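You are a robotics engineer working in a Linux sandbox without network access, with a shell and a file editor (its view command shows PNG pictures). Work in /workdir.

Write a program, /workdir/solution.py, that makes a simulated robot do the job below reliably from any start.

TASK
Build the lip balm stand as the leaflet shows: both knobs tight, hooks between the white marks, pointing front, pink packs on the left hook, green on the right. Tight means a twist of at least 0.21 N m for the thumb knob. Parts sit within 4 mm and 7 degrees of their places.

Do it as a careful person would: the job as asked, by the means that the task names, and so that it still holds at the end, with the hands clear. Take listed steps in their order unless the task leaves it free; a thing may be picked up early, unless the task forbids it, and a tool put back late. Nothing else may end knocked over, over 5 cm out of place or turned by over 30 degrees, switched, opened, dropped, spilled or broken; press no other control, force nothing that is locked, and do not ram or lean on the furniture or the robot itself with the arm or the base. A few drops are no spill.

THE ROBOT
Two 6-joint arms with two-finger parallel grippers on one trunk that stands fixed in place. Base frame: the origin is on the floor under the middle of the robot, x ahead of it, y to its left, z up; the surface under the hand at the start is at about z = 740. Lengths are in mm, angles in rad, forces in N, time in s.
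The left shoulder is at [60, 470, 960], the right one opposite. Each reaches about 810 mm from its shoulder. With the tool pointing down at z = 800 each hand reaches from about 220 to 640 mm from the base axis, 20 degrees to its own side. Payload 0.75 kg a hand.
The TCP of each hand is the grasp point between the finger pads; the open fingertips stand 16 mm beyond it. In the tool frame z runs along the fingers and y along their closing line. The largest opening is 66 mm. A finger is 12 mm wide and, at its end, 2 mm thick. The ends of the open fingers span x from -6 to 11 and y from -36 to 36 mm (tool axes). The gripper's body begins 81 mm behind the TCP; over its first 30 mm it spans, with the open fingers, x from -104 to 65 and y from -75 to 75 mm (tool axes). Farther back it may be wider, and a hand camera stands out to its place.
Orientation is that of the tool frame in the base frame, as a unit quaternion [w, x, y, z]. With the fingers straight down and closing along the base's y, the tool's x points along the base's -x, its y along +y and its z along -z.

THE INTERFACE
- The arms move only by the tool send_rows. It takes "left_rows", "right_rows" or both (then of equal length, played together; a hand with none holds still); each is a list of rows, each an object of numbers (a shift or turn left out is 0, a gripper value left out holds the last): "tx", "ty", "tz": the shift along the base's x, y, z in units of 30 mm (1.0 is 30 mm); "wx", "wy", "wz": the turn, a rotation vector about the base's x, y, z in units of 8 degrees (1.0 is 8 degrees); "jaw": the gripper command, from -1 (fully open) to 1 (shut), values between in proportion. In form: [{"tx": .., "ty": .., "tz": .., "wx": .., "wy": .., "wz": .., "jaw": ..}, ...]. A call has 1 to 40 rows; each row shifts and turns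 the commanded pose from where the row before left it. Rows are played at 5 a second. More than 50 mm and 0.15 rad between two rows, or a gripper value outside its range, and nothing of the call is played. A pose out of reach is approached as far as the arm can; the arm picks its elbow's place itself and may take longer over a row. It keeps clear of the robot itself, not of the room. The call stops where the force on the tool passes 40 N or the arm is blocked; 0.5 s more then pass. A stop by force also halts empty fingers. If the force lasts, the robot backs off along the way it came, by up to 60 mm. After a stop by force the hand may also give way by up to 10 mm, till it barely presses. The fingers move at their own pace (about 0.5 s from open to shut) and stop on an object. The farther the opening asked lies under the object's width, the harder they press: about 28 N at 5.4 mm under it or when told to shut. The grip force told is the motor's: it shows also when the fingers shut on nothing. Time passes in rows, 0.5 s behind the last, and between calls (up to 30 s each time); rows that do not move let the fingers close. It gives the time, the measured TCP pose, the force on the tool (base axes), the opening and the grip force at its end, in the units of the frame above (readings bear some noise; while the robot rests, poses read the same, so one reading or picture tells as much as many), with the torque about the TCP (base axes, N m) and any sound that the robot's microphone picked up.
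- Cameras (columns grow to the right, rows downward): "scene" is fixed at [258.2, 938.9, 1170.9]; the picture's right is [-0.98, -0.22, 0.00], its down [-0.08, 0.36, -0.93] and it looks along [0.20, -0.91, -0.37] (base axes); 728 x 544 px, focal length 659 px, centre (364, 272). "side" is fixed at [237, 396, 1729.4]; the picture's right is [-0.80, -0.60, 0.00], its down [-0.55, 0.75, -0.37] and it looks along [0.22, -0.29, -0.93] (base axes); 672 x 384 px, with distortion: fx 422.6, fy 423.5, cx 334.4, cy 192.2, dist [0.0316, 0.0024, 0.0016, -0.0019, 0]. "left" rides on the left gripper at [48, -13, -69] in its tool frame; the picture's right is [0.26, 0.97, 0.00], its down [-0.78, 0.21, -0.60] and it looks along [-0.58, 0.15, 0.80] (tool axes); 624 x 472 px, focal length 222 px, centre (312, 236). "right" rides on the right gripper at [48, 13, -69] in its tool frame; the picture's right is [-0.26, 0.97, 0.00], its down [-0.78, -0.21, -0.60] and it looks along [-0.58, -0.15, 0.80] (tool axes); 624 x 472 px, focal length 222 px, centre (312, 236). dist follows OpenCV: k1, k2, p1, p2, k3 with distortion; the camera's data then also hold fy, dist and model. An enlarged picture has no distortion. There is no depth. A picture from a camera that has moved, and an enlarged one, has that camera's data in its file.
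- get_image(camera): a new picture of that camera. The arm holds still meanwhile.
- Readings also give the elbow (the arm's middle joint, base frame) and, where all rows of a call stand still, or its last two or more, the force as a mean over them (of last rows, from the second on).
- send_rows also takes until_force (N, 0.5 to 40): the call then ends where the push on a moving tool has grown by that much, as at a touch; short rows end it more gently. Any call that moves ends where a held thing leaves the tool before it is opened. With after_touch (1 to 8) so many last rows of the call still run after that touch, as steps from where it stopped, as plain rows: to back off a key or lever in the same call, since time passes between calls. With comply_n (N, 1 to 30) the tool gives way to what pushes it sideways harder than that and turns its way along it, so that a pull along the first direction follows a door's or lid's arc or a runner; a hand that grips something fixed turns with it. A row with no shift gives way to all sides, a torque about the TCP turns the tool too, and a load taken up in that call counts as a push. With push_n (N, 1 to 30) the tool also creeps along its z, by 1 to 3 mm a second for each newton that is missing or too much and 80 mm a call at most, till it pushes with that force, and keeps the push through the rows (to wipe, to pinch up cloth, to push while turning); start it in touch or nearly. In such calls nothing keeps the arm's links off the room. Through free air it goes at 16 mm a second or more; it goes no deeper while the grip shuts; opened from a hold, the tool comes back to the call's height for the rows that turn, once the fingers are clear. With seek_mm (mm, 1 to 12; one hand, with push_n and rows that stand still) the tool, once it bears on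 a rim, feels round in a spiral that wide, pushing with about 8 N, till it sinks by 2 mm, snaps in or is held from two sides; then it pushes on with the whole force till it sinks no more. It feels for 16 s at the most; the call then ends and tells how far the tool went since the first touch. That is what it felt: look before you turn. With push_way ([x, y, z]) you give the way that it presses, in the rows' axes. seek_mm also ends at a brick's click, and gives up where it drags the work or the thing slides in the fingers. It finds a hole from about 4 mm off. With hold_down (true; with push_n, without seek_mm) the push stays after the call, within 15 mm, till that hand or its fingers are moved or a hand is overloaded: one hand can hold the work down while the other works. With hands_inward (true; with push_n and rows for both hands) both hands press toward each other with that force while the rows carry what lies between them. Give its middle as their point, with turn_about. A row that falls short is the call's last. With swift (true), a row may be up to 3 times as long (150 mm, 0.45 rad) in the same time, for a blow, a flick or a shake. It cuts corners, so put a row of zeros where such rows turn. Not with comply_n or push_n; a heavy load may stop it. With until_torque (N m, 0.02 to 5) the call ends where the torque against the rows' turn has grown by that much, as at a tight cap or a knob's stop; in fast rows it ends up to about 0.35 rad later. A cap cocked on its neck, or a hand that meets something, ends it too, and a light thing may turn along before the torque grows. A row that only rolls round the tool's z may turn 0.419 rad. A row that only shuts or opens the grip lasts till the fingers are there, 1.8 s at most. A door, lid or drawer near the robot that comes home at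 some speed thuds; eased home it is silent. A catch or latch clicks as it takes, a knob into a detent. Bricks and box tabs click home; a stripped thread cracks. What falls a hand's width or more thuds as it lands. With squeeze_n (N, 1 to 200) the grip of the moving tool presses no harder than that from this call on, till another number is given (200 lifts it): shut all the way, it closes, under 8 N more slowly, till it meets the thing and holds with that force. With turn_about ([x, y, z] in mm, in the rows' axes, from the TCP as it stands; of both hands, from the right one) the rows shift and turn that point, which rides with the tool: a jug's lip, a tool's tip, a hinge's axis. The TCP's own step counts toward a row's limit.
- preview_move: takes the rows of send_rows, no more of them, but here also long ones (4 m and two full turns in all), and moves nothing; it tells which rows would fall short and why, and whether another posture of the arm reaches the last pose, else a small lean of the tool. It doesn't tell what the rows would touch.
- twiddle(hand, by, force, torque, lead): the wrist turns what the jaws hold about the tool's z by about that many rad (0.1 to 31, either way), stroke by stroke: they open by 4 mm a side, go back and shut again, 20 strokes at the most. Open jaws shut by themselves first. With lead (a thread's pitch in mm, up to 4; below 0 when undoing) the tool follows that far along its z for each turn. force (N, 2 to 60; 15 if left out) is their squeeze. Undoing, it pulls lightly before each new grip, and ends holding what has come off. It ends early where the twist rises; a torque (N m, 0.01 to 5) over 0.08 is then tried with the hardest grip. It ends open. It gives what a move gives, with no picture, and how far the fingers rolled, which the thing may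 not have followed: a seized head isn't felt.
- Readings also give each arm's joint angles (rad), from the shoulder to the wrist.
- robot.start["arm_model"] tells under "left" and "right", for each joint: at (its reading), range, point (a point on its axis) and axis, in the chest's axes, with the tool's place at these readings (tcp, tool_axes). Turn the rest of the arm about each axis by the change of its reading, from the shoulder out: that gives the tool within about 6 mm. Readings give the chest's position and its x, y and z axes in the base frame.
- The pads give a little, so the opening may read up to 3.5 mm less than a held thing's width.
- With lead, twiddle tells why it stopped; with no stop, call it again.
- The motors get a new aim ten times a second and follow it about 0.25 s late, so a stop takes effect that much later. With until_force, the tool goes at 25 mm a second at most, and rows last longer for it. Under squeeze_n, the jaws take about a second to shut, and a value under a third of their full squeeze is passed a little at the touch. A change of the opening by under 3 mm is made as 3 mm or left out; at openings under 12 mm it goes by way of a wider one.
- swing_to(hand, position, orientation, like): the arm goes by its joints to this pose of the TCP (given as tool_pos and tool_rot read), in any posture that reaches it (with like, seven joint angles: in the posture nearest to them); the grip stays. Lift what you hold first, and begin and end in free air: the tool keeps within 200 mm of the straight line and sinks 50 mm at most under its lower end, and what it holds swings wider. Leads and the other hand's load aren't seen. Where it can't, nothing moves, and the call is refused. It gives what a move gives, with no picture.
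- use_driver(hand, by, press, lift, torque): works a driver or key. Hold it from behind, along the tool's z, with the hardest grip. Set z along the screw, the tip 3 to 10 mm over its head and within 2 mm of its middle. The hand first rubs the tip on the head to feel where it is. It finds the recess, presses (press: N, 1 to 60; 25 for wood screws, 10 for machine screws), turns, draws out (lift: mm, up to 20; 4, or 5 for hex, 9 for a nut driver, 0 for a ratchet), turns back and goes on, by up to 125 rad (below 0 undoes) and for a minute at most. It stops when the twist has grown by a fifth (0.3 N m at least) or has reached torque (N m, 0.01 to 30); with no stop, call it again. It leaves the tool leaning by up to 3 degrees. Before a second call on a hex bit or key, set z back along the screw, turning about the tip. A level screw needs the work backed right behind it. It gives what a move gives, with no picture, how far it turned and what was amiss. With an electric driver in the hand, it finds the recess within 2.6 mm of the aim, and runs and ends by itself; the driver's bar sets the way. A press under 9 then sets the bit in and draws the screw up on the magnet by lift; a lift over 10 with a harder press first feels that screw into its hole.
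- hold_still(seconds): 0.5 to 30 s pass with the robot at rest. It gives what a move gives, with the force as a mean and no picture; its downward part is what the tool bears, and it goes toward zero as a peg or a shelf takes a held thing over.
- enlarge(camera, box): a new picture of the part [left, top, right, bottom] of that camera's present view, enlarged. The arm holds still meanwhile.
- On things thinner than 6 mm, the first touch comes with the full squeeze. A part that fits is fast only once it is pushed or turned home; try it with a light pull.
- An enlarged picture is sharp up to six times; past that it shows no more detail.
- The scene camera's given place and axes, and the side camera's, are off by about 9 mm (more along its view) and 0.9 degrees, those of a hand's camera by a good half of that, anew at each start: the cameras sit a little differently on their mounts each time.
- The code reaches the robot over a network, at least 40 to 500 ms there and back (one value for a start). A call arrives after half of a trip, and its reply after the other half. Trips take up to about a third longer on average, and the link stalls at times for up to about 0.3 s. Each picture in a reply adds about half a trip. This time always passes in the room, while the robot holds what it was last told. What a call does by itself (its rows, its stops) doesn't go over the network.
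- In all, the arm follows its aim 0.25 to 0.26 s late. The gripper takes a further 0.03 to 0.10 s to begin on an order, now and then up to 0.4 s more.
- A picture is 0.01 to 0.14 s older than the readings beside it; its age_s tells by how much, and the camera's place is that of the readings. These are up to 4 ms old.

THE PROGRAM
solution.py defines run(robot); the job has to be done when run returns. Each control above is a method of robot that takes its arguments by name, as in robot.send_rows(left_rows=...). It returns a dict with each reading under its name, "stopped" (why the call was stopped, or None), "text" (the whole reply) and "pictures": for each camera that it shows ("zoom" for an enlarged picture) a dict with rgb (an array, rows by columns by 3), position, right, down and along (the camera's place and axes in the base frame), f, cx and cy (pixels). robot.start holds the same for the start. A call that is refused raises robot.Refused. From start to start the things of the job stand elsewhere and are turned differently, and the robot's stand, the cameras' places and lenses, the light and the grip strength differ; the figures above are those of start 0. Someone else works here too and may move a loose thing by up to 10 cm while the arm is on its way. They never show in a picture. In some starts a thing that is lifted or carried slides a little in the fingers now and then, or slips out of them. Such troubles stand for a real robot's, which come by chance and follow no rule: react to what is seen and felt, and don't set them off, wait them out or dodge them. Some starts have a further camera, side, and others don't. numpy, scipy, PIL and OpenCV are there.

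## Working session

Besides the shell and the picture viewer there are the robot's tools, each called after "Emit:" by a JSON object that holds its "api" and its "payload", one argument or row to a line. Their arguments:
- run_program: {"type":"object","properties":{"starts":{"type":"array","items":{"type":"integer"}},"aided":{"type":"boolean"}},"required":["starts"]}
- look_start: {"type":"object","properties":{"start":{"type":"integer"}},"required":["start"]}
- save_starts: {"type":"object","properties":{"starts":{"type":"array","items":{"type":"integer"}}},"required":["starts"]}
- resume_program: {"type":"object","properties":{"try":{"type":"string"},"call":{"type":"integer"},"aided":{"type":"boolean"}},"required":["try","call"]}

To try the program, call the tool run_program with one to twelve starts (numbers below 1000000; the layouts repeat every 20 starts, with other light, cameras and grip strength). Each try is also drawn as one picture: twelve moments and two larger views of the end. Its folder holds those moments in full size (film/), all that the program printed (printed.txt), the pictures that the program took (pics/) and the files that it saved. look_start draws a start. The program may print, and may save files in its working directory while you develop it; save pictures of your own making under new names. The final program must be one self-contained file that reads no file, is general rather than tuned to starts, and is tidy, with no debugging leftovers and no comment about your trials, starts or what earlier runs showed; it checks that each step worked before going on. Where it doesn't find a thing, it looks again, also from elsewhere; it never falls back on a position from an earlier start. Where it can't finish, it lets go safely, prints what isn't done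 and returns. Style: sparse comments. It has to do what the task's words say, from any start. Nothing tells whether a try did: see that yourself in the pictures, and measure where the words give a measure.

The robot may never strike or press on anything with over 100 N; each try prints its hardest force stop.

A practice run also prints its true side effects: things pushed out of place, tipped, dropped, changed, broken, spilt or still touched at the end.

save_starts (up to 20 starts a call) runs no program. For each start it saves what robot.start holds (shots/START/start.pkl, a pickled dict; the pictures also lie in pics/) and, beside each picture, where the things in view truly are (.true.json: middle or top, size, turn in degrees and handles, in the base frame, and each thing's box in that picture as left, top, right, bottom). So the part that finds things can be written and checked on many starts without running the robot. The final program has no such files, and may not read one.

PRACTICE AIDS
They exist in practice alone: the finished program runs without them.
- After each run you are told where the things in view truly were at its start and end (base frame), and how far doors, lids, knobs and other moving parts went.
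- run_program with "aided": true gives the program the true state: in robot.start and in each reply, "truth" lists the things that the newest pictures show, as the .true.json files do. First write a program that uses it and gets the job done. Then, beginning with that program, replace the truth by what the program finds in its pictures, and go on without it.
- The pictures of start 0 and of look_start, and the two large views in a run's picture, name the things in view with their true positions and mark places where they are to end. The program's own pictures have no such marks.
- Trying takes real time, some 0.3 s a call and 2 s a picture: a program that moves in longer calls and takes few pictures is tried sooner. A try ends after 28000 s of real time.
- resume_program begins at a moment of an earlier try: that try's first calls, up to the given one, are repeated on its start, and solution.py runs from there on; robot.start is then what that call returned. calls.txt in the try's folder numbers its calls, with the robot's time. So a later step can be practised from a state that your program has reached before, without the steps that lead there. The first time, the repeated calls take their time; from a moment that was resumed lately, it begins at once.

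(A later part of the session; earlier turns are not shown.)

```bash
cd /workdir; wc -l src/*.py dev/*.py; cat src/a_base.py src/b_shape.py src/c_parts.py
```

```text
   188 src/a_base.py
   130 src/b_shape.py
   113 src/c_parts.py
   296 src/d_vision.py
   311 src/e_arm.py
   250 src/f_world.py
   282 src/g_plan.py
   294 src/i_job.py
   153 src/j_main.py
    45 dev/arm.py
    73 dev/bundle.py
    41 dev/feas.py
    52 dev/fing.py
   119 dev/fit.py
    50 dev/geo.py
    11 dev/grasps.py
    44 dev/kin.py
    10 dev/knobs.py
    81 dev/models.py
    23 dev/refit.py
   112 dev/run.py
   118 dev/shape.py
     7 dev/show.py
    12 dev/sinks.py
    55 dev/tools.py
  2870 total
"""Builds the lip balm stand: posts, cross bar, knobs, hooks and packs, in the leaflet's order.

One Kalman filter holds the arms' errors, the cameras' mounts and the parts' poses, and is fed by
matching the parts' edges in the pictures. One hand works while the other one watches.
Lengths are in mm and angles in rad; a pose is a 4 x 4 matrix in the base frame.
"""
import itertools

import cv2
import numpy as np
from scipy.linalg import block_diag
from scipy.spatial import ConvexHull
from scipy.spatial.transform import Rotation

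TABLE = 740.0
X, Y, Z = np.eye(3)
HANDS = ("left", "right")
DEG = np.pi / 180


class Trouble(Exception):
    """A step went wrong and has to be taken up afresh."""


class Missing(Trouble):
    def __init__(self, body):
        super().__init__("the %s isn't where it should be" % body.kind)
        self.body = body


# ---------------------------------------------------------------- geometry

def unit(v):
    v = np.asarray(v, float)
    return v / (np.linalg.norm(v, axis=-1, keepdims=True) + 1e-12)


def norm(v):
    return np.linalg.norm(v, axis=-1)


def skew(v):
    return np.array([[0, -v[2], v[1]], [v[2], 0, -v[0]], [-v[1], v[0], 0]])


def rotation(v):
    return cv2.Rodrigues(np.asarray(v, float))[0]


def turn_of(R):
    v = np.array([R[2, 1] - R[1, 2], R[0, 2] - R[2, 0], R[1, 0] - R[0, 1]]) / 2
    return v if R.trace() > 2.9999 else cv2.Rodrigues(np.ascontiguousarray(R))[0][:, 0]


def frame(R=np.eye(3), p=(0, 0, 0)):
    M = np.eye(4)
    M[:3, :3], M[:3, 3] = R, p
    return M


def shift(*p):
    return frame(p=np.ravel(p))


def spin(v, about=(0, 0, 0)):
    R = rotation(v)
    return frame(R, about - R @ about)


def inverse(M):
    out = np.zeros_like(M)
    out[..., :3, :3] = np.swapaxes(M[..., :3, :3], -1, -2)
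    out[..., :3, 3] = -(out[..., :3, :3] @ M[..., :3, 3:])[..., 0]
    out[..., 3, 3] = 1
    return out


def apply(M, P):
    P = np.asarray(P, float)
    return P @ np.swapaxes(M[..., :3, :3], -1, -2) + (M[..., None, :3, 3] if P.ndim > 1 else M[..., :3, 3])


def nudge(M, d):
    """M shifted by d[:3] and turned about its own origin by d[3:]."""
    return frame(rotation(d[3:]) @ M[:3, :3], M[:3, 3] + d[:3])


def gap(A, B):
    """The nudge that takes A to B."""
    return np.r_[B[:3, 3] - A[:3, 3], turn_of(B[:3, :3] @ A[:3, :3].T)]


def lever(r):
    """Carries a nudge over to a point that lies r further on."""
    A = np.eye(6)
    A[:3, 3:] = -skew(r)
    return A


def facing(z, y, p=(0, 0, 0)):
    z = unit(z)
    y = unit(y - z * (z @ y))
    return frame(np.c_[np.cross(y, z), y, z], p)


def between(A, B, step, turn=0.1):
    """Poses along the straight way from A to B, A left out."""
    d = gap(A, B)
    n = int(max(norm(d[:3]) / step, norm(d[3:]) / turn)) + 1
    return [nudge(A, d * k / n) for k in range(1, n + 1)]


def wrap(a):
    return (a + np.pi) % (2 * np.pi) - np.pi


class Chain:
    """Kinematics of one arm. The wrist is always kept bent to the same side."""
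    JOINTS = [0, 1, 3, 4, 5, 6]

    def __init__(self, start, hand):
        model = start["arm_model"][hand]
        chest = frame(np.array(start["chest axes"]).T, start["chest position"])
        self.at = np.array(model["at"])[self.JOINTS]
        self.points = apply(chest, np.array(model["point"])[self.JOINTS])
        self.axes = unit(np.array(model["axis"])[self.JOINTS] @ chest[:3, :3].T)
        self.home = chest @ frame(rotation(turn_of(np.array(model["tool_axes"]).T)), model["tcp"])
        self.least, self.most = (np.array(model["range"])[self.JOINTS] + [0.01, -0.01]).T
        self.least[[2, 4]] = 0.15, 0.1
        self.low, self.high = self.least + [0.05, 0.05, 0.27, 0.05, 0.15, 0.05], self.most - 0.05
        self.shoulder, self.elbow, self.wrist = self.points[[1, 2, 4]]
        self.offset = apply(inverse(self.home), self.wrist)
        self.upper, self.fore = norm(self.elbow - self.shoulder), norm(self.wrist - self.elbow)
        self.skews = [skew(a) for a in self.axes]

    def links(self, Q, count=6):
        """How each link has moved from the model's own posture."""
        Q = np.asarray(Q, float)
        out = []
        for i, K in enumerate(self.skews[:count]):
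            a = (Q[..., i] - self.at[i])[..., None, None]
            M = np.zeros(Q.shape[:-1] + (4, 4))
            M[..., :3, :3] = np.eye(3) + np.sin(a) * K + (1 - np.cos(a)) * (K @ K)
            M[..., :3, 3] = self.points[i] - M[..., :3, :3] @ self.points[i]
            M[..., 3, 3] = 1
            out.append(out[-1] @ M if out else M)
        return out

    def pose(self, Q):
        return self.links(Q)[5] @ self.home

    def jacobian(self, q):
        L = np.array(self.links(q))
        M = L[5] @ self.home
        axes = (L[:, :3, :3] @ self.axes[:, :, None])[..., 0]
        points = (L[:, :3, :3] @ self.points[:, :, None])[..., 0] + L[:, :3, 3]
        return M, np.vstack([np.cross(axes, M[:3, 3] - points).T, axes.T])

    def _planar(self, wrist):
        d = wrist - self.shoulder
        r, a, b = norm(d), self.upper, self.fore
        lift = np.arcsin(d[..., 2] / r) + np.arccos(np.clip((a * a + r * r - b * b) / (2 * a * r), -1, 1))
        bend = np.arccos(np.clip((r * r - a * a - b * b) / (2 * a * b), -1, 1))
        return np.stack([np.arctan2(d[..., 1], d[..., 0]), -lift, bend], -1)

    def solve(self, M):
        """Joint angles for poses; they may lie outside the limits."""
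        M = np.asarray(M)
        side = unit(np.cross(Z, self.wrist - self.shoulder))
        signs = np.sign([self.axes[0] @ Z, self.axes[1] @ side, self.axes[2] @ side])
        Q = np.zeros(M.shape[:-2] + (6,))
        Q[..., :3] = self.at[:3] + signs * (self._planar(apply(M, self.offset)) - self._planar(self.wrist))
        roll, pitch = self.axes[3], self.axes[4]
        basis, bent = np.c_[roll, pitch, np.cross(roll, pitch)], rotation(pitch * self.at[4])
        R = inverse(self.links(Q, 3)[2])[..., :3, :3] @ M[..., :3, :3] @ self.home[:3, :3].T @ bent
        R = basis.T @ R @ basis
        sense = np.sign(self.axes[5] @ bent @ roll)
        Q[..., 3] = wrap(self.at[3] + np.arctan2(R[..., 1, 0], -R[..., 2, 0]))
        Q[..., 4] = np.arccos(np.clip(R[..., 0, 0], -1, 1))
        Q[..., 5] = wrap(self.at[5] + sense * np.arctan2(R[..., 0, 1], R[..., 0, 2]))
        return Q

    def slack(self, Q):
        """The least distance of any joint from the limits that plans keep to."""
        return np.minimum(Q - self.low, self.high - Q).min(-1)

    def follows(self, Q):
        return ((Q > self.least) & (Q < self.most)).all() and np.abs(np.diff(Q, axis=0)).max() < 0.5
from a_base import *

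# ---------------------------------------------------------------- outlines

CREASE, ROUND, PRINT = 0, 1, 2


class Shape:
    """A rigid thing: edges to match, convex solids that hide them and blocks to keep clear of."""

    def __init__(self, tone=None):
        self.tone, self.edges, self.solids, self.blocks, self.groups = tone, [], [], [], 0

    def edge(self, a, b, n1, n2, kind=CREASE, bevel=0.0, weight=1.0, polarity=1, join=False):
        """A crease lies between faces n1 and n2; a printed line lies on n1 with n2 pointing outward."""
        self.groups += not join
        self.edges.append(np.r_[a, b, n1, n2, kind, bevel, weight, polarity, self.groups])

    def loop(self, points, normal, rim=True, bevel=0.0, weight=1.0, polarity=1):
        """A closed outline, anticlockwise about normal."""
        points, normal = np.asarray(points, float), np.asarray(normal, float)
        for i, (a, b) in enumerate(zip(points, np.roll(points, -1, 0))):
            out = unit(np.cross(b - a, normal))
            inset = bevel * (out + normal)
            join = norm(b - a) < 6 and i % max(1, len(points) // 6) > 0
            self.edge(a - inset, b - inset, normal, out, CREASE if rim else PRINT, bevel, weight, polarity, join)

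    def hull(self, points):
        self.solids.append(np.unique(ConvexHull(np.asarray(points, float)).equations.round(4), axis=0))

    def block(self, low, high, pose=np.eye(4)):
        low, high = np.array(low, float), np.array(high, float)
        self.blocks.append((pose @ shift((low + high) / 2), (high - low) / 2))

    def box(self, low, high, bevel=0.0, skip=(), weight=1.0, base=1.0, block=True):
        """skip names the faces (1, 2, 3 for x, y, z, with sign) whose edges don't show."""
        low, high, eye = np.array(low, float), np.array(high, float), np.eye(3)
        for k, si, sj in itertools.product(range(3), (-1, 1), (-1, 1)):
            i, j = (k + 1) % 3, (k + 2) % 3
            faces = (si * (i + 1), sj * (j + 1))
            if weight and not set(faces) & set(skip):
                a, b = low + bevel, high - bevel
                a[i] = b[i] = b[i] if si > 0 else a[i]
                a[j] = b[j] = b[j] if sj > 0 else a[j]
                self.edge(a, b, si * eye[i], sj * eye[j], CREASE, bevel, weight * (base if -3 in faces else 1))
        self.solids.append(np.r_[np.c_[eye, bevel / 2 - high], np.c_[-eye, low + bevel / 2]])
        if block:
            self.block(low, high)

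    def rod(self, a, b, radius, ends=(1, 1), bevel=0.0, weight=1.0, sides=24):
        a, b = np.array(a, float), np.array(b, float)
        pose = facing(b - a, Y if abs(unit(b - a)[0]) > 0.9 else X, a)
        axis, length = pose[:3, 2], norm(b - a)
        for side in (-1, 1):
            self.edge(a + bevel * axis, b - bevel * axis, 0 * X, side * X, ROUND, radius, weight)
        for end, z, sense in zip(ends, (0, length), (-1, 1)):
            if end:
                rim = apply(pose, circle(radius, sides) + z * Z)[::sense]
                self.loop(rim, sense * axis, True, bevel, weight * end)
        normals = unit(circle(1, 12)) @ pose[:3, :3].T
        caps = [np.r_[axis, bevel / 2 - axis @ b], np.r_[-axis, bevel / 2 + axis @ a]]
        self.solids.append(np.r_[np.c_[normals, bevel * 0.4 - radius * 0.95 - normals @ a], caps])
        self.block([-radius, -radius, 0], [radius, radius, length], pose)

    def finish(self):
        self.edges = np.reshape(self.edges, (-1, 17))
        balls = []
        for pose, half in self.blocks:
            r = max(half.min() * 1.15, 2.5)
            steps = [np.linspace(r - h, h - r, int(h / max(0.8 * r, 6)) + 2) if h > 1.3 * r else [0] for h in half]
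            balls += [np.r_[apply(pose, p), r] for p in itertools.product(*steps)]
        self.balls = np.array(balls)
        self.corners = np.concatenate([apply(pose, CUBE * half) for pose, half in self.blocks])
        self.middle = (self.corners.min(0) + self.corners.max(0)) / 2
        return self

    def lines(self, eye):
        """The edges as seen from eye: their ends, outward directions, visibility and polarity."""
        E = self.edges
        a, b, n1, n2, kind, bevel = E[:, 0:3], E[:, 3:6], E[:, 6:9], E[:, 9:12], E[:, 12], E[:, 13:14]
        along, view = unit(b - a), eye - (a + b) / 2
        view -= along * (view * along).sum(1)[:, None]
        distance = norm(view)[:, None] + 1e-9
        view /= distance
        f1, f2 = (n1 * view).sum(1), (n2 * view).sum(1)
        curved, printed = kind == ROUND, kind == PRINT
        out = np.cross(along, view)
        sense = (out * np.where(printed[:, None], n2, n1 + n2)).sum(1)
        out *= np.where(curved, n2[:, 0], np.where(sense >= 0, 1, -1))[:, None]
        outline = curved | ((f1 > 0) != (f2 > 0)) & ~printed
        visible = curved | np.where(printed, f1 > 0.1, (f1 > 0) | (f2 > 0))
        offset = bevel * np.where(outline[:, None], out + view * bevel / distance, unit(n1 + n2))
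        return a + offset, b + offset, out, visible, E[:, 15] * (outline | printed)


CUBE = np.array(list(itertools.product((-1, 1), repeat=3)), float)


def circle(radius, sides=24):
    a = np.arange(sides) * 2 * np.pi / sides
    return radius * (1 + (np.pi / sides) ** 2 / 3) * np.c_[np.cos(a), np.sin(a), 0 * a]


def oblong(x, y, corner=0.0):
    """A rectangle of these half sizes with rounded corners."""
    points = []
    for k, (sx, sy) in enumerate([(1, 1), (-1, 1), (-1, -1), (1, -1)]):
        for a in np.linspace(k, k + 1, 4 if corner else 1) * np.pi / 2:
            points.append([sx * (x - corner) + corner * np.cos(a), sy * (y - corner) + corner * np.sin(a), 0])
    return np.array(points)


def carried(solids, M):
    back = inverse(M)
    return [planes @ back for planes in solids]


def hidden(points, eye, solids, margin=0.0):
    """Which points can't be seen from eye for the solids."""
    if not len(solids) or not len(points):
        return np.zeros(len(points), bool)
    planes = np.concatenate(solids)
    starts = np.cumsum([0] + [len(s) for s in solids[:-1]])
    rays = eye - points
    slope = rays @ planes[:, :3].T
    slope[np.abs(slope) < 1e-9] = 1e-9
    t = (margin - points @ planes[:, :3].T - planes[:, 3]) / slope
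    enter = np.maximum.reduceat(np.where(slope < 0, t, 0), starts, 1)
    leave = np.minimum.reduceat(np.where(slope > 0, t, 1), starts, 1)
    return ((np.minimum(leave, 1) - np.maximum(enter, 0)).max(1) * norm(rays)) > 0.6
from b_shape import *

G = dict(fl=116, fw=75, ft=10, fr=3.4, sx=98, sy=30, so=12.64, si=8.17, sh=48, sr=1.48, bx=98, bR=10.36, bh=20, bhole=4.45, bt=2.95, bz0=0.2, bz1=20, m1=27, m2=57, mw=1.29, pw=8, pl=190.3, pt=224, pR=3.72, pr=1.42, kR=14.8, kh=21, kz=3.08, kr=2.5, kR2=10.37, kl=150, kw=75, kt=16, ry=120, rw=70, rt=3, rh=55.9, hw=12, hf=6.3, hb=6.3, htop=2.9, hlow=19, hz=10.1, hR=2.3, hl=78.4, hty=89.7, htz=9.9, hpl=3, hlowb=15.8, hs=4.3, cw=26, ch=115, ct=0.9, cr=3.01, oz=102.1, ow=6.12, oh=6.27, orr=3.54, al=115, aw=32, at=10.95, ah=90, au=19.3, ae=12, aw2=20.76, al2=104.69, f0=8.62, f1=-1.31, f2=18.66, f3=-18.81, f4=1.47, f5=24.29, f6=4.92, f7=23.2, f8=4.65, f9=-0.09)


def foot_shape(g=G):
    s = Shape("dark")
    s.box([-g['fl'], -g['fw'], 0], [g['fl'], g['fw'], g['ft']], g['fr'], base=0.3)
    for x in (-g['sx'], g['sx']):
        s.box([x - g['so'], g['sy'] - g['so'], g['ft']], [x + g['so'], g['sy'] + g['so'], g['sh']], g['sr'], skip=(-3,))
        s.loop(oblong(g['si'], g['si']) + [x, g['sy'], g['sh']], Z, rim=False)
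    return s.finish()


def bar_shape(g=G):
    s = Shape("dark")
    L = g['bx'] - g['bR'] + .5
    s.box([-L, -g['bt'], g['bz0']], [L, g['bt'], g['bz1']], .5, skip=(1, -1))
    for x in (-g['bx'], g['bx']):
        s.rod([x, 0, 0], [x, 0, g['bh']], g['bR'])
        s.loop(circle(g['bhole'], 16) + [x, 0, g['bh']], Z, rim=False)
        s.loop(circle(g['bhole'], 16)[::-1] + [x, 0, 0], -Z, rim=False)
    for mark, side in itertools.product((g['m1'], g['m2'], -g['m1'], -g['m2']), (-1, 1)):
        x = mark + side * g['mw']
        s.edge([x, .6 - g['bt'], g['bz1']], [x, g['bt'] - .6, g['bz1']], Z, side * X, PRINT, polarity=-1)
        for y in (-1, 1):
            s.edge([x, y * g['bt'], g['bz0'] + 1], [x, y * g['bt'], g['bz1'] - 1], y * Y, side * X, PRINT, polarity=-1)
    return s.finish()


def post_shape(g=G):
    s = Shape()
    w = g['pw']
    s.box([-w, -w, 0], [w, w, g['pl']], g['pr'])
    s.rod([0, 0, g['pl']], [0, 0, g['pt']], g['pR'], (0, 1), .5, sides=12)
    return s.finish()


def knob_shape(g=G):
    s = Shape("red")
    s.rod(6 * Z, 17 * Z, 15.6, (1, 0))
    s.rod(17 * Z, 21 * Z, 15, (0, 1), 0.6)
    s.rod(0 * Z, 6 * Z, 9.1, (1, 0))
    return s.finish()


def block_shape(g=G):
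    s = Shape("wood")
    s.box([-g['kw'], -g['kl'], 0], [g['kw'], g['kl'], g['kt']], 1, base=.3)
    s.box([-g['rw'], g['ry'] - g['rt'], g['kt']], [g['rw'], g['ry'] + g['rt'], g['rh']], .8, skip=(-3,), weight=.5)
    return s.finish()


def rack_shape(g=G):
    s = Shape("wood")
    s.box([-g['al'], -g['aw'], 0], [g['al'], g['aw'], g['at']], 1, base=.3, block=False)
    s.box([-g['al2'], -g['aw2'], g['ah'] - g['au']], [g['al2'], g['aw2'], g['ah']], 1, block=False)
    s.block([-115, -32, 0], [115, 32, 90])
    for x in (-75, 0, 75):
        s.box([x - 16, -16, 90], [x + 16, 16, 133], weight=0)
        s.box([x - 7, -29, 118], [x + 7, -16, 133], weight=0)
    return s.finish()


def hook_shape(g=G):
    s = Shape()
    w = g['hw']
    s.box([-w, -g['hf'], 0], [w, g['hb'], g['htop']], .5)
    s.box([-w, -g['hf'], -g['hlow']], [w, -g['hf'] + g['hpl'], 0], .4, skip=(3,))
    s.box([-w, g['hb'] - g['hpl'], -g['hlowb']], [w, g['hb'], 0], .4, skip=(3,))
    knee = [0, -g['hl'], -g['hz'] + g['hs']]
    s.rod([0, -g['hf'], -g['hz']], knee, g['hR'], (0, 0), sides=12)
    s.rod(knee, [0, -g['hty'], -g['hz'] + g['htz']], g['hR'], (0, 1), sides=12)
    return s.finish()


def pack_shape(tone, g=G):
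    s = Shape(tone)
    upright = spin(X * np.pi / 2)
    card = apply(upright, oblong(g['cw'], g['ch'] / 2, g['cr'])) + g['ch'] / 2 * Z
    hole = apply(upright, oblong(g['ow'], g['oh'], g['orr'])) + g['oz'] * Z
    for y in (-1, 1):
        s.loop(card[::-y] + y * g['ct'] * Y, y * Y)
        s.loop(hole[::y] + y * g['ct'] * Y, y * Y)
    t = g['ct'] * .9
    for x0, x1, z0, z1 in [(-25, 25, 1, 94.5), (-25, 25, 107.5, 114.5), (-25, -6.5, 80, 114), (6.5, 25, 80, 114)]:
        s.box([x0, -t, z0], [x1, t, z1], weight=0, block=False)
    s.block([-26, -1, 0], [26, 1, 115])
    s.box([-12, -9.5, 15], [12, 9.5, 75], weight=0)
    return s.finish()


def finger_shape(side):
    """One finger with its tip's inner edge at y = 0."""
    s = Shape("dark")
    P = np.array([[8.6, 0, 16], [-1.3, 0, 16], [-1.3, 1.5, 16], [8.6, 1.5, 16],
                  [18.7, 4.9, -35], [-18.8, 4.7, -35], [-18.8, 23.5, -35], [18.7, 24.3, -35]]) * [1, side, 1]
    faces = unit(np.cross(np.roll(P[:4], -1, 0) - P[:4], P[4:] - P[:4]))
    faces *= np.sign((faces * (P[:4] - P.mean(0))).sum(1))[:, None]
    for i in range(4):
        s.edge(P[i], P[(i + 1) % 4], Z, faces[i])
        s.edge(P[i], P[i] + 0.8 * (P[i + 4] - P[i]), faces[i - 1], faces[i])
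    s.hull(P)
    root = [[x, y * side, z] for x, z in [(28, -42), (29, -54), (-26, -56), (-20, -78), (21, -78)] for y in (6, 28)]
    s.hull(np.r_[P[4:], root])
    s.block([-6, -1, -35], [6, 1, 16])
    return s.finish()


MAKE = dict(foot=foot_shape, bar=bar_shape, post=post_shape, knob=knob_shape, block=block_shape, hook=hook_shape, rack=rack_shape,
            pink=lambda g=G: pack_shape("pink", g), green=lambda g=G: pack_shape("green", g),
            fingera=lambda g=G: finger_shape(-1), fingerb=lambda g=G: finger_shape(1))
SHAPES = {name: make() for name, make in MAKE.items()}
```

```bash
cd /workdir; cat src/d_vision.py
```

```text
from c_parts import *

# ---------------------------------------------------------------- what is believed

class Belief:
    """The state of the Kalman filter."""

    def __init__(self):
        self.x, self.P = np.zeros(0), np.zeros((0, 0))

    def grow(self, count):
        n = len(self.x)
        self.x, self.P = np.pad(self.x, (0, count)), np.pad(self.P, (0, count))
        return slice(n, n + count)

    def reset(self, part, covariance):
        self.x[part] = self.P[part] = self.P[:, part] = 0
        self.P[part, part] = covariance

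    def fade(self, part, kept, sigmas):
        self.x[part] *= kept
        self.P[part] *= kept
        self.P[:, part] *= kept
        self.P[part, part] += np.diag(sigmas ** 2 * (1 - kept ** 2))


class Body:
    """A thing or a camera whose pose is known, up to a nudge, in its parent's frame."""

    def __init__(self, belief, kind=None):
        self.belief, self.kind, self.shape = belief, kind, SHAPES.get(kind)
        self.part, self.parent, self.local = belief.grow(6), None, None

    def place(self, parent, local, sigmas, pivot=(0, 0, 0)):
        """Sets the pose anew; sigmas are in the parent's axes, about the body's point pivot."""
        A = lever(-local[:3, :3] @ pivot)
        self.parent, self.local = parent, local
        self.belief.reset(self.part, A @ np.diag(np.square(sigmas)) @ A.T)

    def loosen(self, sigmas, pivot=(0, 0, 0)):
        A = lever(-self.local[:3, :3] @ pivot)
        self.belief.P[self.part, self.part] += A @ np.diag(np.square(sigmas)) @ A.T

    def state(self, x):
        """The pose and its derivative by the state."""
        above, J = self.parent.state(x) if self.parent else (np.eye(4), np.zeros((6, len(x))))
        M = above @ nudge(self.local, x[self.part])
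        J = lever(M[:3, 3] - above[:3, 3]) @ J
        J[:, self.part] += np.kron(np.eye(2), above[:3, :3])
        return M, J

    @property
    def seat(self):
        return nudge(self.local, self.belief.x[self.part])

    @property
    def pose(self):
        return self.parent.pose @ self.seat if self.parent else self.seat


class Camera(Body):
    def __init__(self, belief, start, name, arm=None):
        super().__init__(belief)
        data, self.name = start["pictures"][name], name
        pose = frame(rotation(turn_of(np.c_[data["right"], data["down"], data["along"]])), data["position"])
        if arm:
            self.place(arm, inverse(arm.pose) @ pose, [4.5] * 3 + [0.006] * 3)
        else:
            self.place(None, pose, [8, 12, 8] + [0.012] * 3)
        self.lens = Lens(self, data["f"], np.array([data["cx"], data["cy"]]) - 0.5, np.array(data["rgb"].shape[1::-1]))


# ---------------------------------------------------------------- matching outlines in pictures

TONES = {"dark": unit([1, 1, 1]), "red": unit([-2, 1, 1]), "pink": unit([-1, 1.3, -0.3]),
         "green": unit([1.3, -1, -0.3]), "wood": unit([-1, 0, 1])}


class Lens:
    """How a camera maps points to pixels."""

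    def __init__(self, camera, f, centre, size):
        self.camera, self.f, self.centre, self.size = camera, f, centre, size

    def pixel(self, points):
        return points[..., :2] / np.maximum(points[..., 2:], 1e-3) * self.f + self.centre

    def inside(self, points, border=3):
        x = self.pixel(points)
        return (points[..., 2] > 15) & (x > border).all(-1) & (x < self.size - 1 - border).all(-1)

    def framing(self, points, margin):
        """The box that holds these points and margin mm round them, and the lens of its enlargement."""
        points = apply(inverse(self.camera.pose), points)
        x, scale = self.pixel(points), self.f / max(points[:, 2].mean(), 30)
        low, high = (np.clip(v, 0, self.size) for v in (x.min(0) - margin * scale, x.max(0) + margin * scale))
        share = min(1, max(*((high - low) / self.size), 1 / 6, 0.15 * scale))
        half = share * self.size / 2
        low = np.clip((low + high) / 2 - half, 0, self.size - 2 * half)
        return np.r_[low, low + 2 * half].round(), Lens(self.camera, self.f / share, (self.centre - low) / share, self.size)


class Picture(Lens):
    def __init__(self, data, camera):
        self.rgb = data["rgb"]
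        super().__init__(camera, data["f"], np.array([data["cx"], data["cy"]]) - 0.5, np.array(self.rgb.shape[1::-1]))
        self.log = np.log(cv2.GaussianBlur(self.rgb.astype(np.float32), (0, 0), 0.7) + 14)
        grey = self.log.mean(2)
        self.grain = float(np.median(np.abs(grey[:, 2:] - grey[:, :-2]))) + 1e-3
        self.maps = {}

    def edge_maps(self, tone, reach):
        if (tone, reach) not in self.maps:
            shrink = 1 if reach < 4 else 2 if reach < 12 else 3
            image = cv2.resize(self.log, None, fx=1 / shrink, fy=1 / shrink, interpolation=cv2.INTER_AREA)
            self.maps[tone, reach] = edge_maps(image, tone, round(reach / shrink), 2 * self.grain / shrink), shrink
        return self.maps[tone, reach]

    def crossings(self, marks, reach, tone):
        """Places and strengths of the edges that cross each mark's normal within reach pixels."""
        steps, normal = np.arange(-reach - 1, reach + 2), marks.normal
        line = marks.pixel[:, None] + steps[:, None] * normal[:, None]
        total = 0
        for side in (-2.4, -1.2, 0, 1.2, 2.4):
            at = (line + side * normal[:, None, ::-1] * [-1, 1]).astype(np.float32)
            total = total + cv2.remap(self.log, at, None, cv2.INTER_LINEAR, borderMode=cv2.BORDER_REPLICATE)
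        slope = (total[:, 2:] - total[:, :-2]) / 5
        size = norm(slope)
        if tone:
            signed, known = slope @ TONES[tone] * marks.polarity[:, None], marks.polarity[:, None] != 0
            if tone == "dark":
                size = np.where(known & (signed <= 0), 0, size)
            else:
                size = np.where(known, np.maximum(signed, 0) * 1.5, size * 0.6)
        a, b, c = size[:, :-2], size[:, 1:-1], size[:, 2:]
        peak = (b > a) & (b >= c) & (b > 1.6 * self.grain + 0.008)
        place = steps[2:-2] + np.clip(0.5 * (a - c) / np.minimum(a - 2 * b + c, -1e-6), -0.5, 0.5)
        # The logarithm draws an edge toward its dark side.
        place = place + (0.5 * (slope ** 3).sum(2) / ((slope ** 2).sum(2) + 1e-6))[:, 1:-1]
        return place, peak * b / (b + 0.06 + 3 * self.grain)


def edge_maps(image, tone, reach, noise):
    """For 16 directions: how clear an edge that faces that way lies within reach pixels."""
    image = cv2.GaussianBlur(image, (0, 0), 0.6)
    gx, gy = cv2.Sobel(image, -1, 1, 0, scale=0.25), cv2.Sobel(image, -1, 0, 1, scale=0.25)
    if tone:
        mix = (TONES[tone] * (1 if tone == "dark" else 2)).astype(np.float32)
        gx, gy = gx @ mix, gy @ mix
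    else:
        best = np.argmax(gx * gx + gy * gy, 2)[..., None]
        gx, gy = (np.take_along_axis(g, best, 2)[..., 0] * 1.6 for g in (gx, gy))
    size = np.hypot(gx, gy) + 1e-9
    clear = np.maximum(size - noise, 0)
    clear /= clear + (0.2 if tone == "dark" else 0.08)
    r, maps = max(1, reach), []
    disc = cv2.getStructuringElement(cv2.MORPH_ELLIPSE, (2 * r + 1, 2 * r + 1))
    for a in np.arange(16 if tone else 8, dtype=np.float32) * np.pi / 8:
        match = (gx * np.cos(a) + gy * np.sin(a)) / size
        near = clear * np.clip(((match if tone else np.abs(match)) - 0.88) / 0.08, 0, 1)
        near = cv2.blur(cv2.dilate(near, disc), (r | 1, r | 1))
        maps.append(near - 0.6 * cv2.blur(near, (8 * r + 9, 8 * r + 9)))
    return np.array(maps if tone else maps + maps)


class Marks:
    """Evenly spread points on the edges of a body that a picture shows, for a state x + basis @ z."""

    def __init__(self, picture, body, solids, x, basis, most=300):
        (C, Jc), (M, Jm) = picture.camera.state(x), body.state(x)
        shape, view = body.shape, inverse(C) @ M
        eye = inverse(view)[:3, 3]
        a, b, out, visible, polarity = shape.lines(eye)
        shown = np.flatnonzero(visible)
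        counts = np.maximum(2, (norm(b - a)[shown] / 0.5).astype(int))
        edge, count = np.repeat(shown, counts), np.repeat(counts, counts)
        share = (np.arange(len(edge)) - np.repeat(np.cumsum(counts) - counts, counts) + 0.5) / count
        points = a[edge] + (b - a)[edge] * share[:, None]
        seen = apply(view, points)
        run = picture.pixel(apply(view, points + (b - a)[edge] / count[:, None])) - picture.pixel(seen)
        length = np.cumsum(np.r_[0, norm(run) * picture.inside(seen)])
        self.step = max(5, length[-1] / most)
        k = np.flatnonzero(np.diff(np.floor(length / self.step + 0.5)))
        k = k[~hidden(points[k], eye, shape.solids, -0.05)]
        k = k[~hidden(apply(M, points[k]), C[:3, 3], solids, 0.3)]
        self.picture, self.body, self.edge, self.share = picture, body, edge[k], share[k]
        self.points, self.pixel = points[k], picture.pixel(seen[k])
        self.normal = unit(run[k, ::-1] * [-1, 1])
        outward = picture.pixel(apply(view, self.points + 0.2 * out[self.edge])) - self.pixel
        self.normal *= np.where((outward * self.normal).sum(1) >= 0, 1, -1)[:, None]
        self.polarity, self.weight = polarity[self.edge], shape.edges[self.edge, 14]
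        J = (Jm - lever(M[:3, 3] - C[:3, 3]) @ Jc) @ basis
        arms = self.points @ M[:3, :3].T
        motion = C[:3, :3].T @ (J[:3] + np.cross(J[3:].T, arms[:, None]).transpose(0, 2, 1))
        self.scale = picture.f / seen[k, 2]
        self.flow = (motion[:, :2] - (seen[k, :2] / seen[k, 2:])[..., None] * motion[:, 2:]) * self.scale[:, None, None]
        self.across = np.einsum("ni,nik->nk", self.normal, self.flow)
        self.sigma = np.hypot(0.35, 0.12 * self.scale)
        group = shape.edges[self.edge, 16].astype(int)
        fellows = np.bincount(group)[group]
        self.credit = self.weight * np.minimum(0.7, (0.9 + fellows * self.step / 500) / fellows)


class Match:
    """Fits bodies' outlines to pictures. pairs holds (picture, body); cover(body, x) gives what may hide it."""

    def __init__(self, belief, pairs, cover):
        self.belief, self.pairs, self.cover, rows = belief, pairs, cover, []
        for picture, body in pairs:
            (C, Jc), (M, Jm) = picture.camera.state(belief.x), body.state(belief.x)
            rows.append((Jm - lever(M[:3, 3] - C[:3, 3]) @ Jc) * np.repeat([1, 100], 3)[:, None])
        J = np.concatenate(rows)
        spread, ways = np.linalg.eigh(J @ belief.P @ J.T)
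        self.basis = belief.P @ J.T @ ways[:, spread > 1e-6] / np.sqrt(spread[spread > 1e-6])
        self.z, self.quality, self.count, self.marks = np.zeros(self.basis.shape[1]), 0.0, 0, []

    def sample(self, z):
        x = self.belief.x + self.basis @ z
        marks = [Marks(picture, body, self.cover(body, x), x, self.basis) for picture, body in self.pairs]
        return [m for m in marks if len(m.edge)]

    def search(self, marks, keep, reach):
        """Tries a grid along the ways in which the outline is free to move most."""
        across = np.concatenate([m.across for m in marks])
        spread, ways = np.linalg.eigh(across.T @ across / len(across))
        sigmas, ways = np.sqrt(np.maximum(spread[::-1], 1e-12)), ways[:, ::-1][:, :5]
        if sigmas[0] * reach < 4:
            return [self.z], max(2.0, sigmas[0] * reach)
        for radius in (2, 3, 4, 6, 8, 11, 15, 20, 28, 40, 56, 80):
            counts = (reach * sigmas[:5] / (0.9 * radius) + 0.35).astype(int)
            if np.prod(2.0 * counts + 1) <= 30000:
                break
        grid = np.stack(np.meshgrid(*[np.arange(-c, c + 1) for c in counts]), -1).reshape(-1, len(counts))
        grid = grid * 0.9 * radius / sigmas[:5]
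        grid = grid[norm(grid) <= reach * 1.07].astype(np.float32)
        score, total = 0, 0
        for m in marks:
            k = np.arange(0, len(m.edge), max(1, len(across) // 110))
            maps, shrink = m.picture.edge_maps(m.body.shape.tone, radius)
            at = (m.pixel[k, :, None] + 0.5).astype(np.float32) + (m.flow[k] @ ways).astype(np.float32) @ grid.T
            u, v = (np.clip(at[:, i] / shrink, 0, maps.shape[2 - i] - 1).astype(np.int32) for i in (0, 1))
            way = np.round(np.arctan2(*m.normal[k].T[::-1]) * 8 / np.pi).astype(int) + 8 * (m.polarity[k] < 0)
            value, free = maps[way[:, None] % 16, v, u], m.polarity[k] == 0
            if m.body.shape.tone:
                value[free] = 0.5 * np.maximum(value[free], maps[(way[free, None] + 8) % 16, v[free], u[free]])
            score, total = score + m.weight[k] @ value, total + m.weight[k].sum()
        score, found = score / total - 0.004 * norm(grid) ** 2, []
        while len(found) < keep and score.max() > -5:
            found.append(grid[score.argmax()])
            score[norm((grid - found[-1]) * sigmas[:5]) < 2 * radius] = -9
        return [ways @ g for g in found], 1.3 * radius + norm(sigmas[5:])

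    def settle(self, z, radius, rounds):
        """Draws the outline to the nearest clear edges, from radius pixels down to a fraction of one."""
        for left in range(rounds, 0, -1):
            marks = self.sample(z)
            if sum(len(m.edge) for m in marks) < 8:
                return None
            found = [m.picture.crossings(m, int(2 * radius + 4), m.body.shape.tone) for m in marks]
            places, strengths = (np.concatenate(f) for f in zip(*found))
            across, sigma, credit, weight = (np.concatenate([getattr(m, name) for m in marks])
                                             for name in ("across", "sigma", "credit", "weight"))
            step, rows = np.zeros_like(z), np.arange(len(places))
            for width in np.geomspace(max(radius, 0.6), max(0.5, radius / 4) if left > 1 else 0.4, 7):
                off = (places - (across @ step)[:, None]) / np.hypot(1.3 * sigma, width)[:, None]
                likely = strengths * np.exp(-0.5 * off * off)
                pick = likely.argmax(1)
                likely, place, strength = likely[rows, pick], places[rows, pick], strengths[rows, pick]
                w = credit * likely / (likely + 0.12) * np.minimum(1, 0.25 + strength) / (sigma ** 2 + 0.09 * width ** 2)
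                information = (across.T * w) @ across + np.eye(len(z))
                step = np.linalg.solve(information, across.T @ (w * place) - z)
            z, radius = z + step, max(1.0, radius / 3)
        miss = place - across @ step
        hits = np.exp(-0.5 * miss ** 2 / (1.7 * sigma ** 2 + 0.25)) * np.minimum(1, 2.5 * strength)
        cuts = np.cumsum([len(m.edge) for m in marks])[:-1]
        for m, *found in zip(marks, *(np.split(v, cuts) for v in (hits, miss, w))):
            m.hits, m.miss, m.trust = found
            m.pixel = m.pixel + m.flow @ step
        return dict(z=z, information=information, quality=float(hits @ weight / weight.sum()), marks=marks, count=len(hits))

    def run(self, keep=4, reach=3.2):
        marks = self.sample(self.z)
        self.count = expected = sum(len(m.edge) for m in marks)
        if expected < 8 or not len(self.z):
            return self
        starts, radius = self.search(marks, keep, reach)
        tries = [t for t in (self.settle(z, radius, 2 if radius < 5 else 3) for z in starts) if t]
        if tries:
            best = max(tries, key=lambda t: t["quality"] * min(1, t["count"] / expected / 0.7) ** 0.5 - 0.003 * t["z"] @ t["z"])
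            vars(self).update(self.settle(best["z"], 1.5, 1) or best)
        return self

    def accept(self):
        shrink = np.linalg.inv(self.information) - np.eye(len(self.z))
        self.belief.x += self.basis @ self.z
        self.belief.P += self.basis @ shrink @ self.basis.T
```

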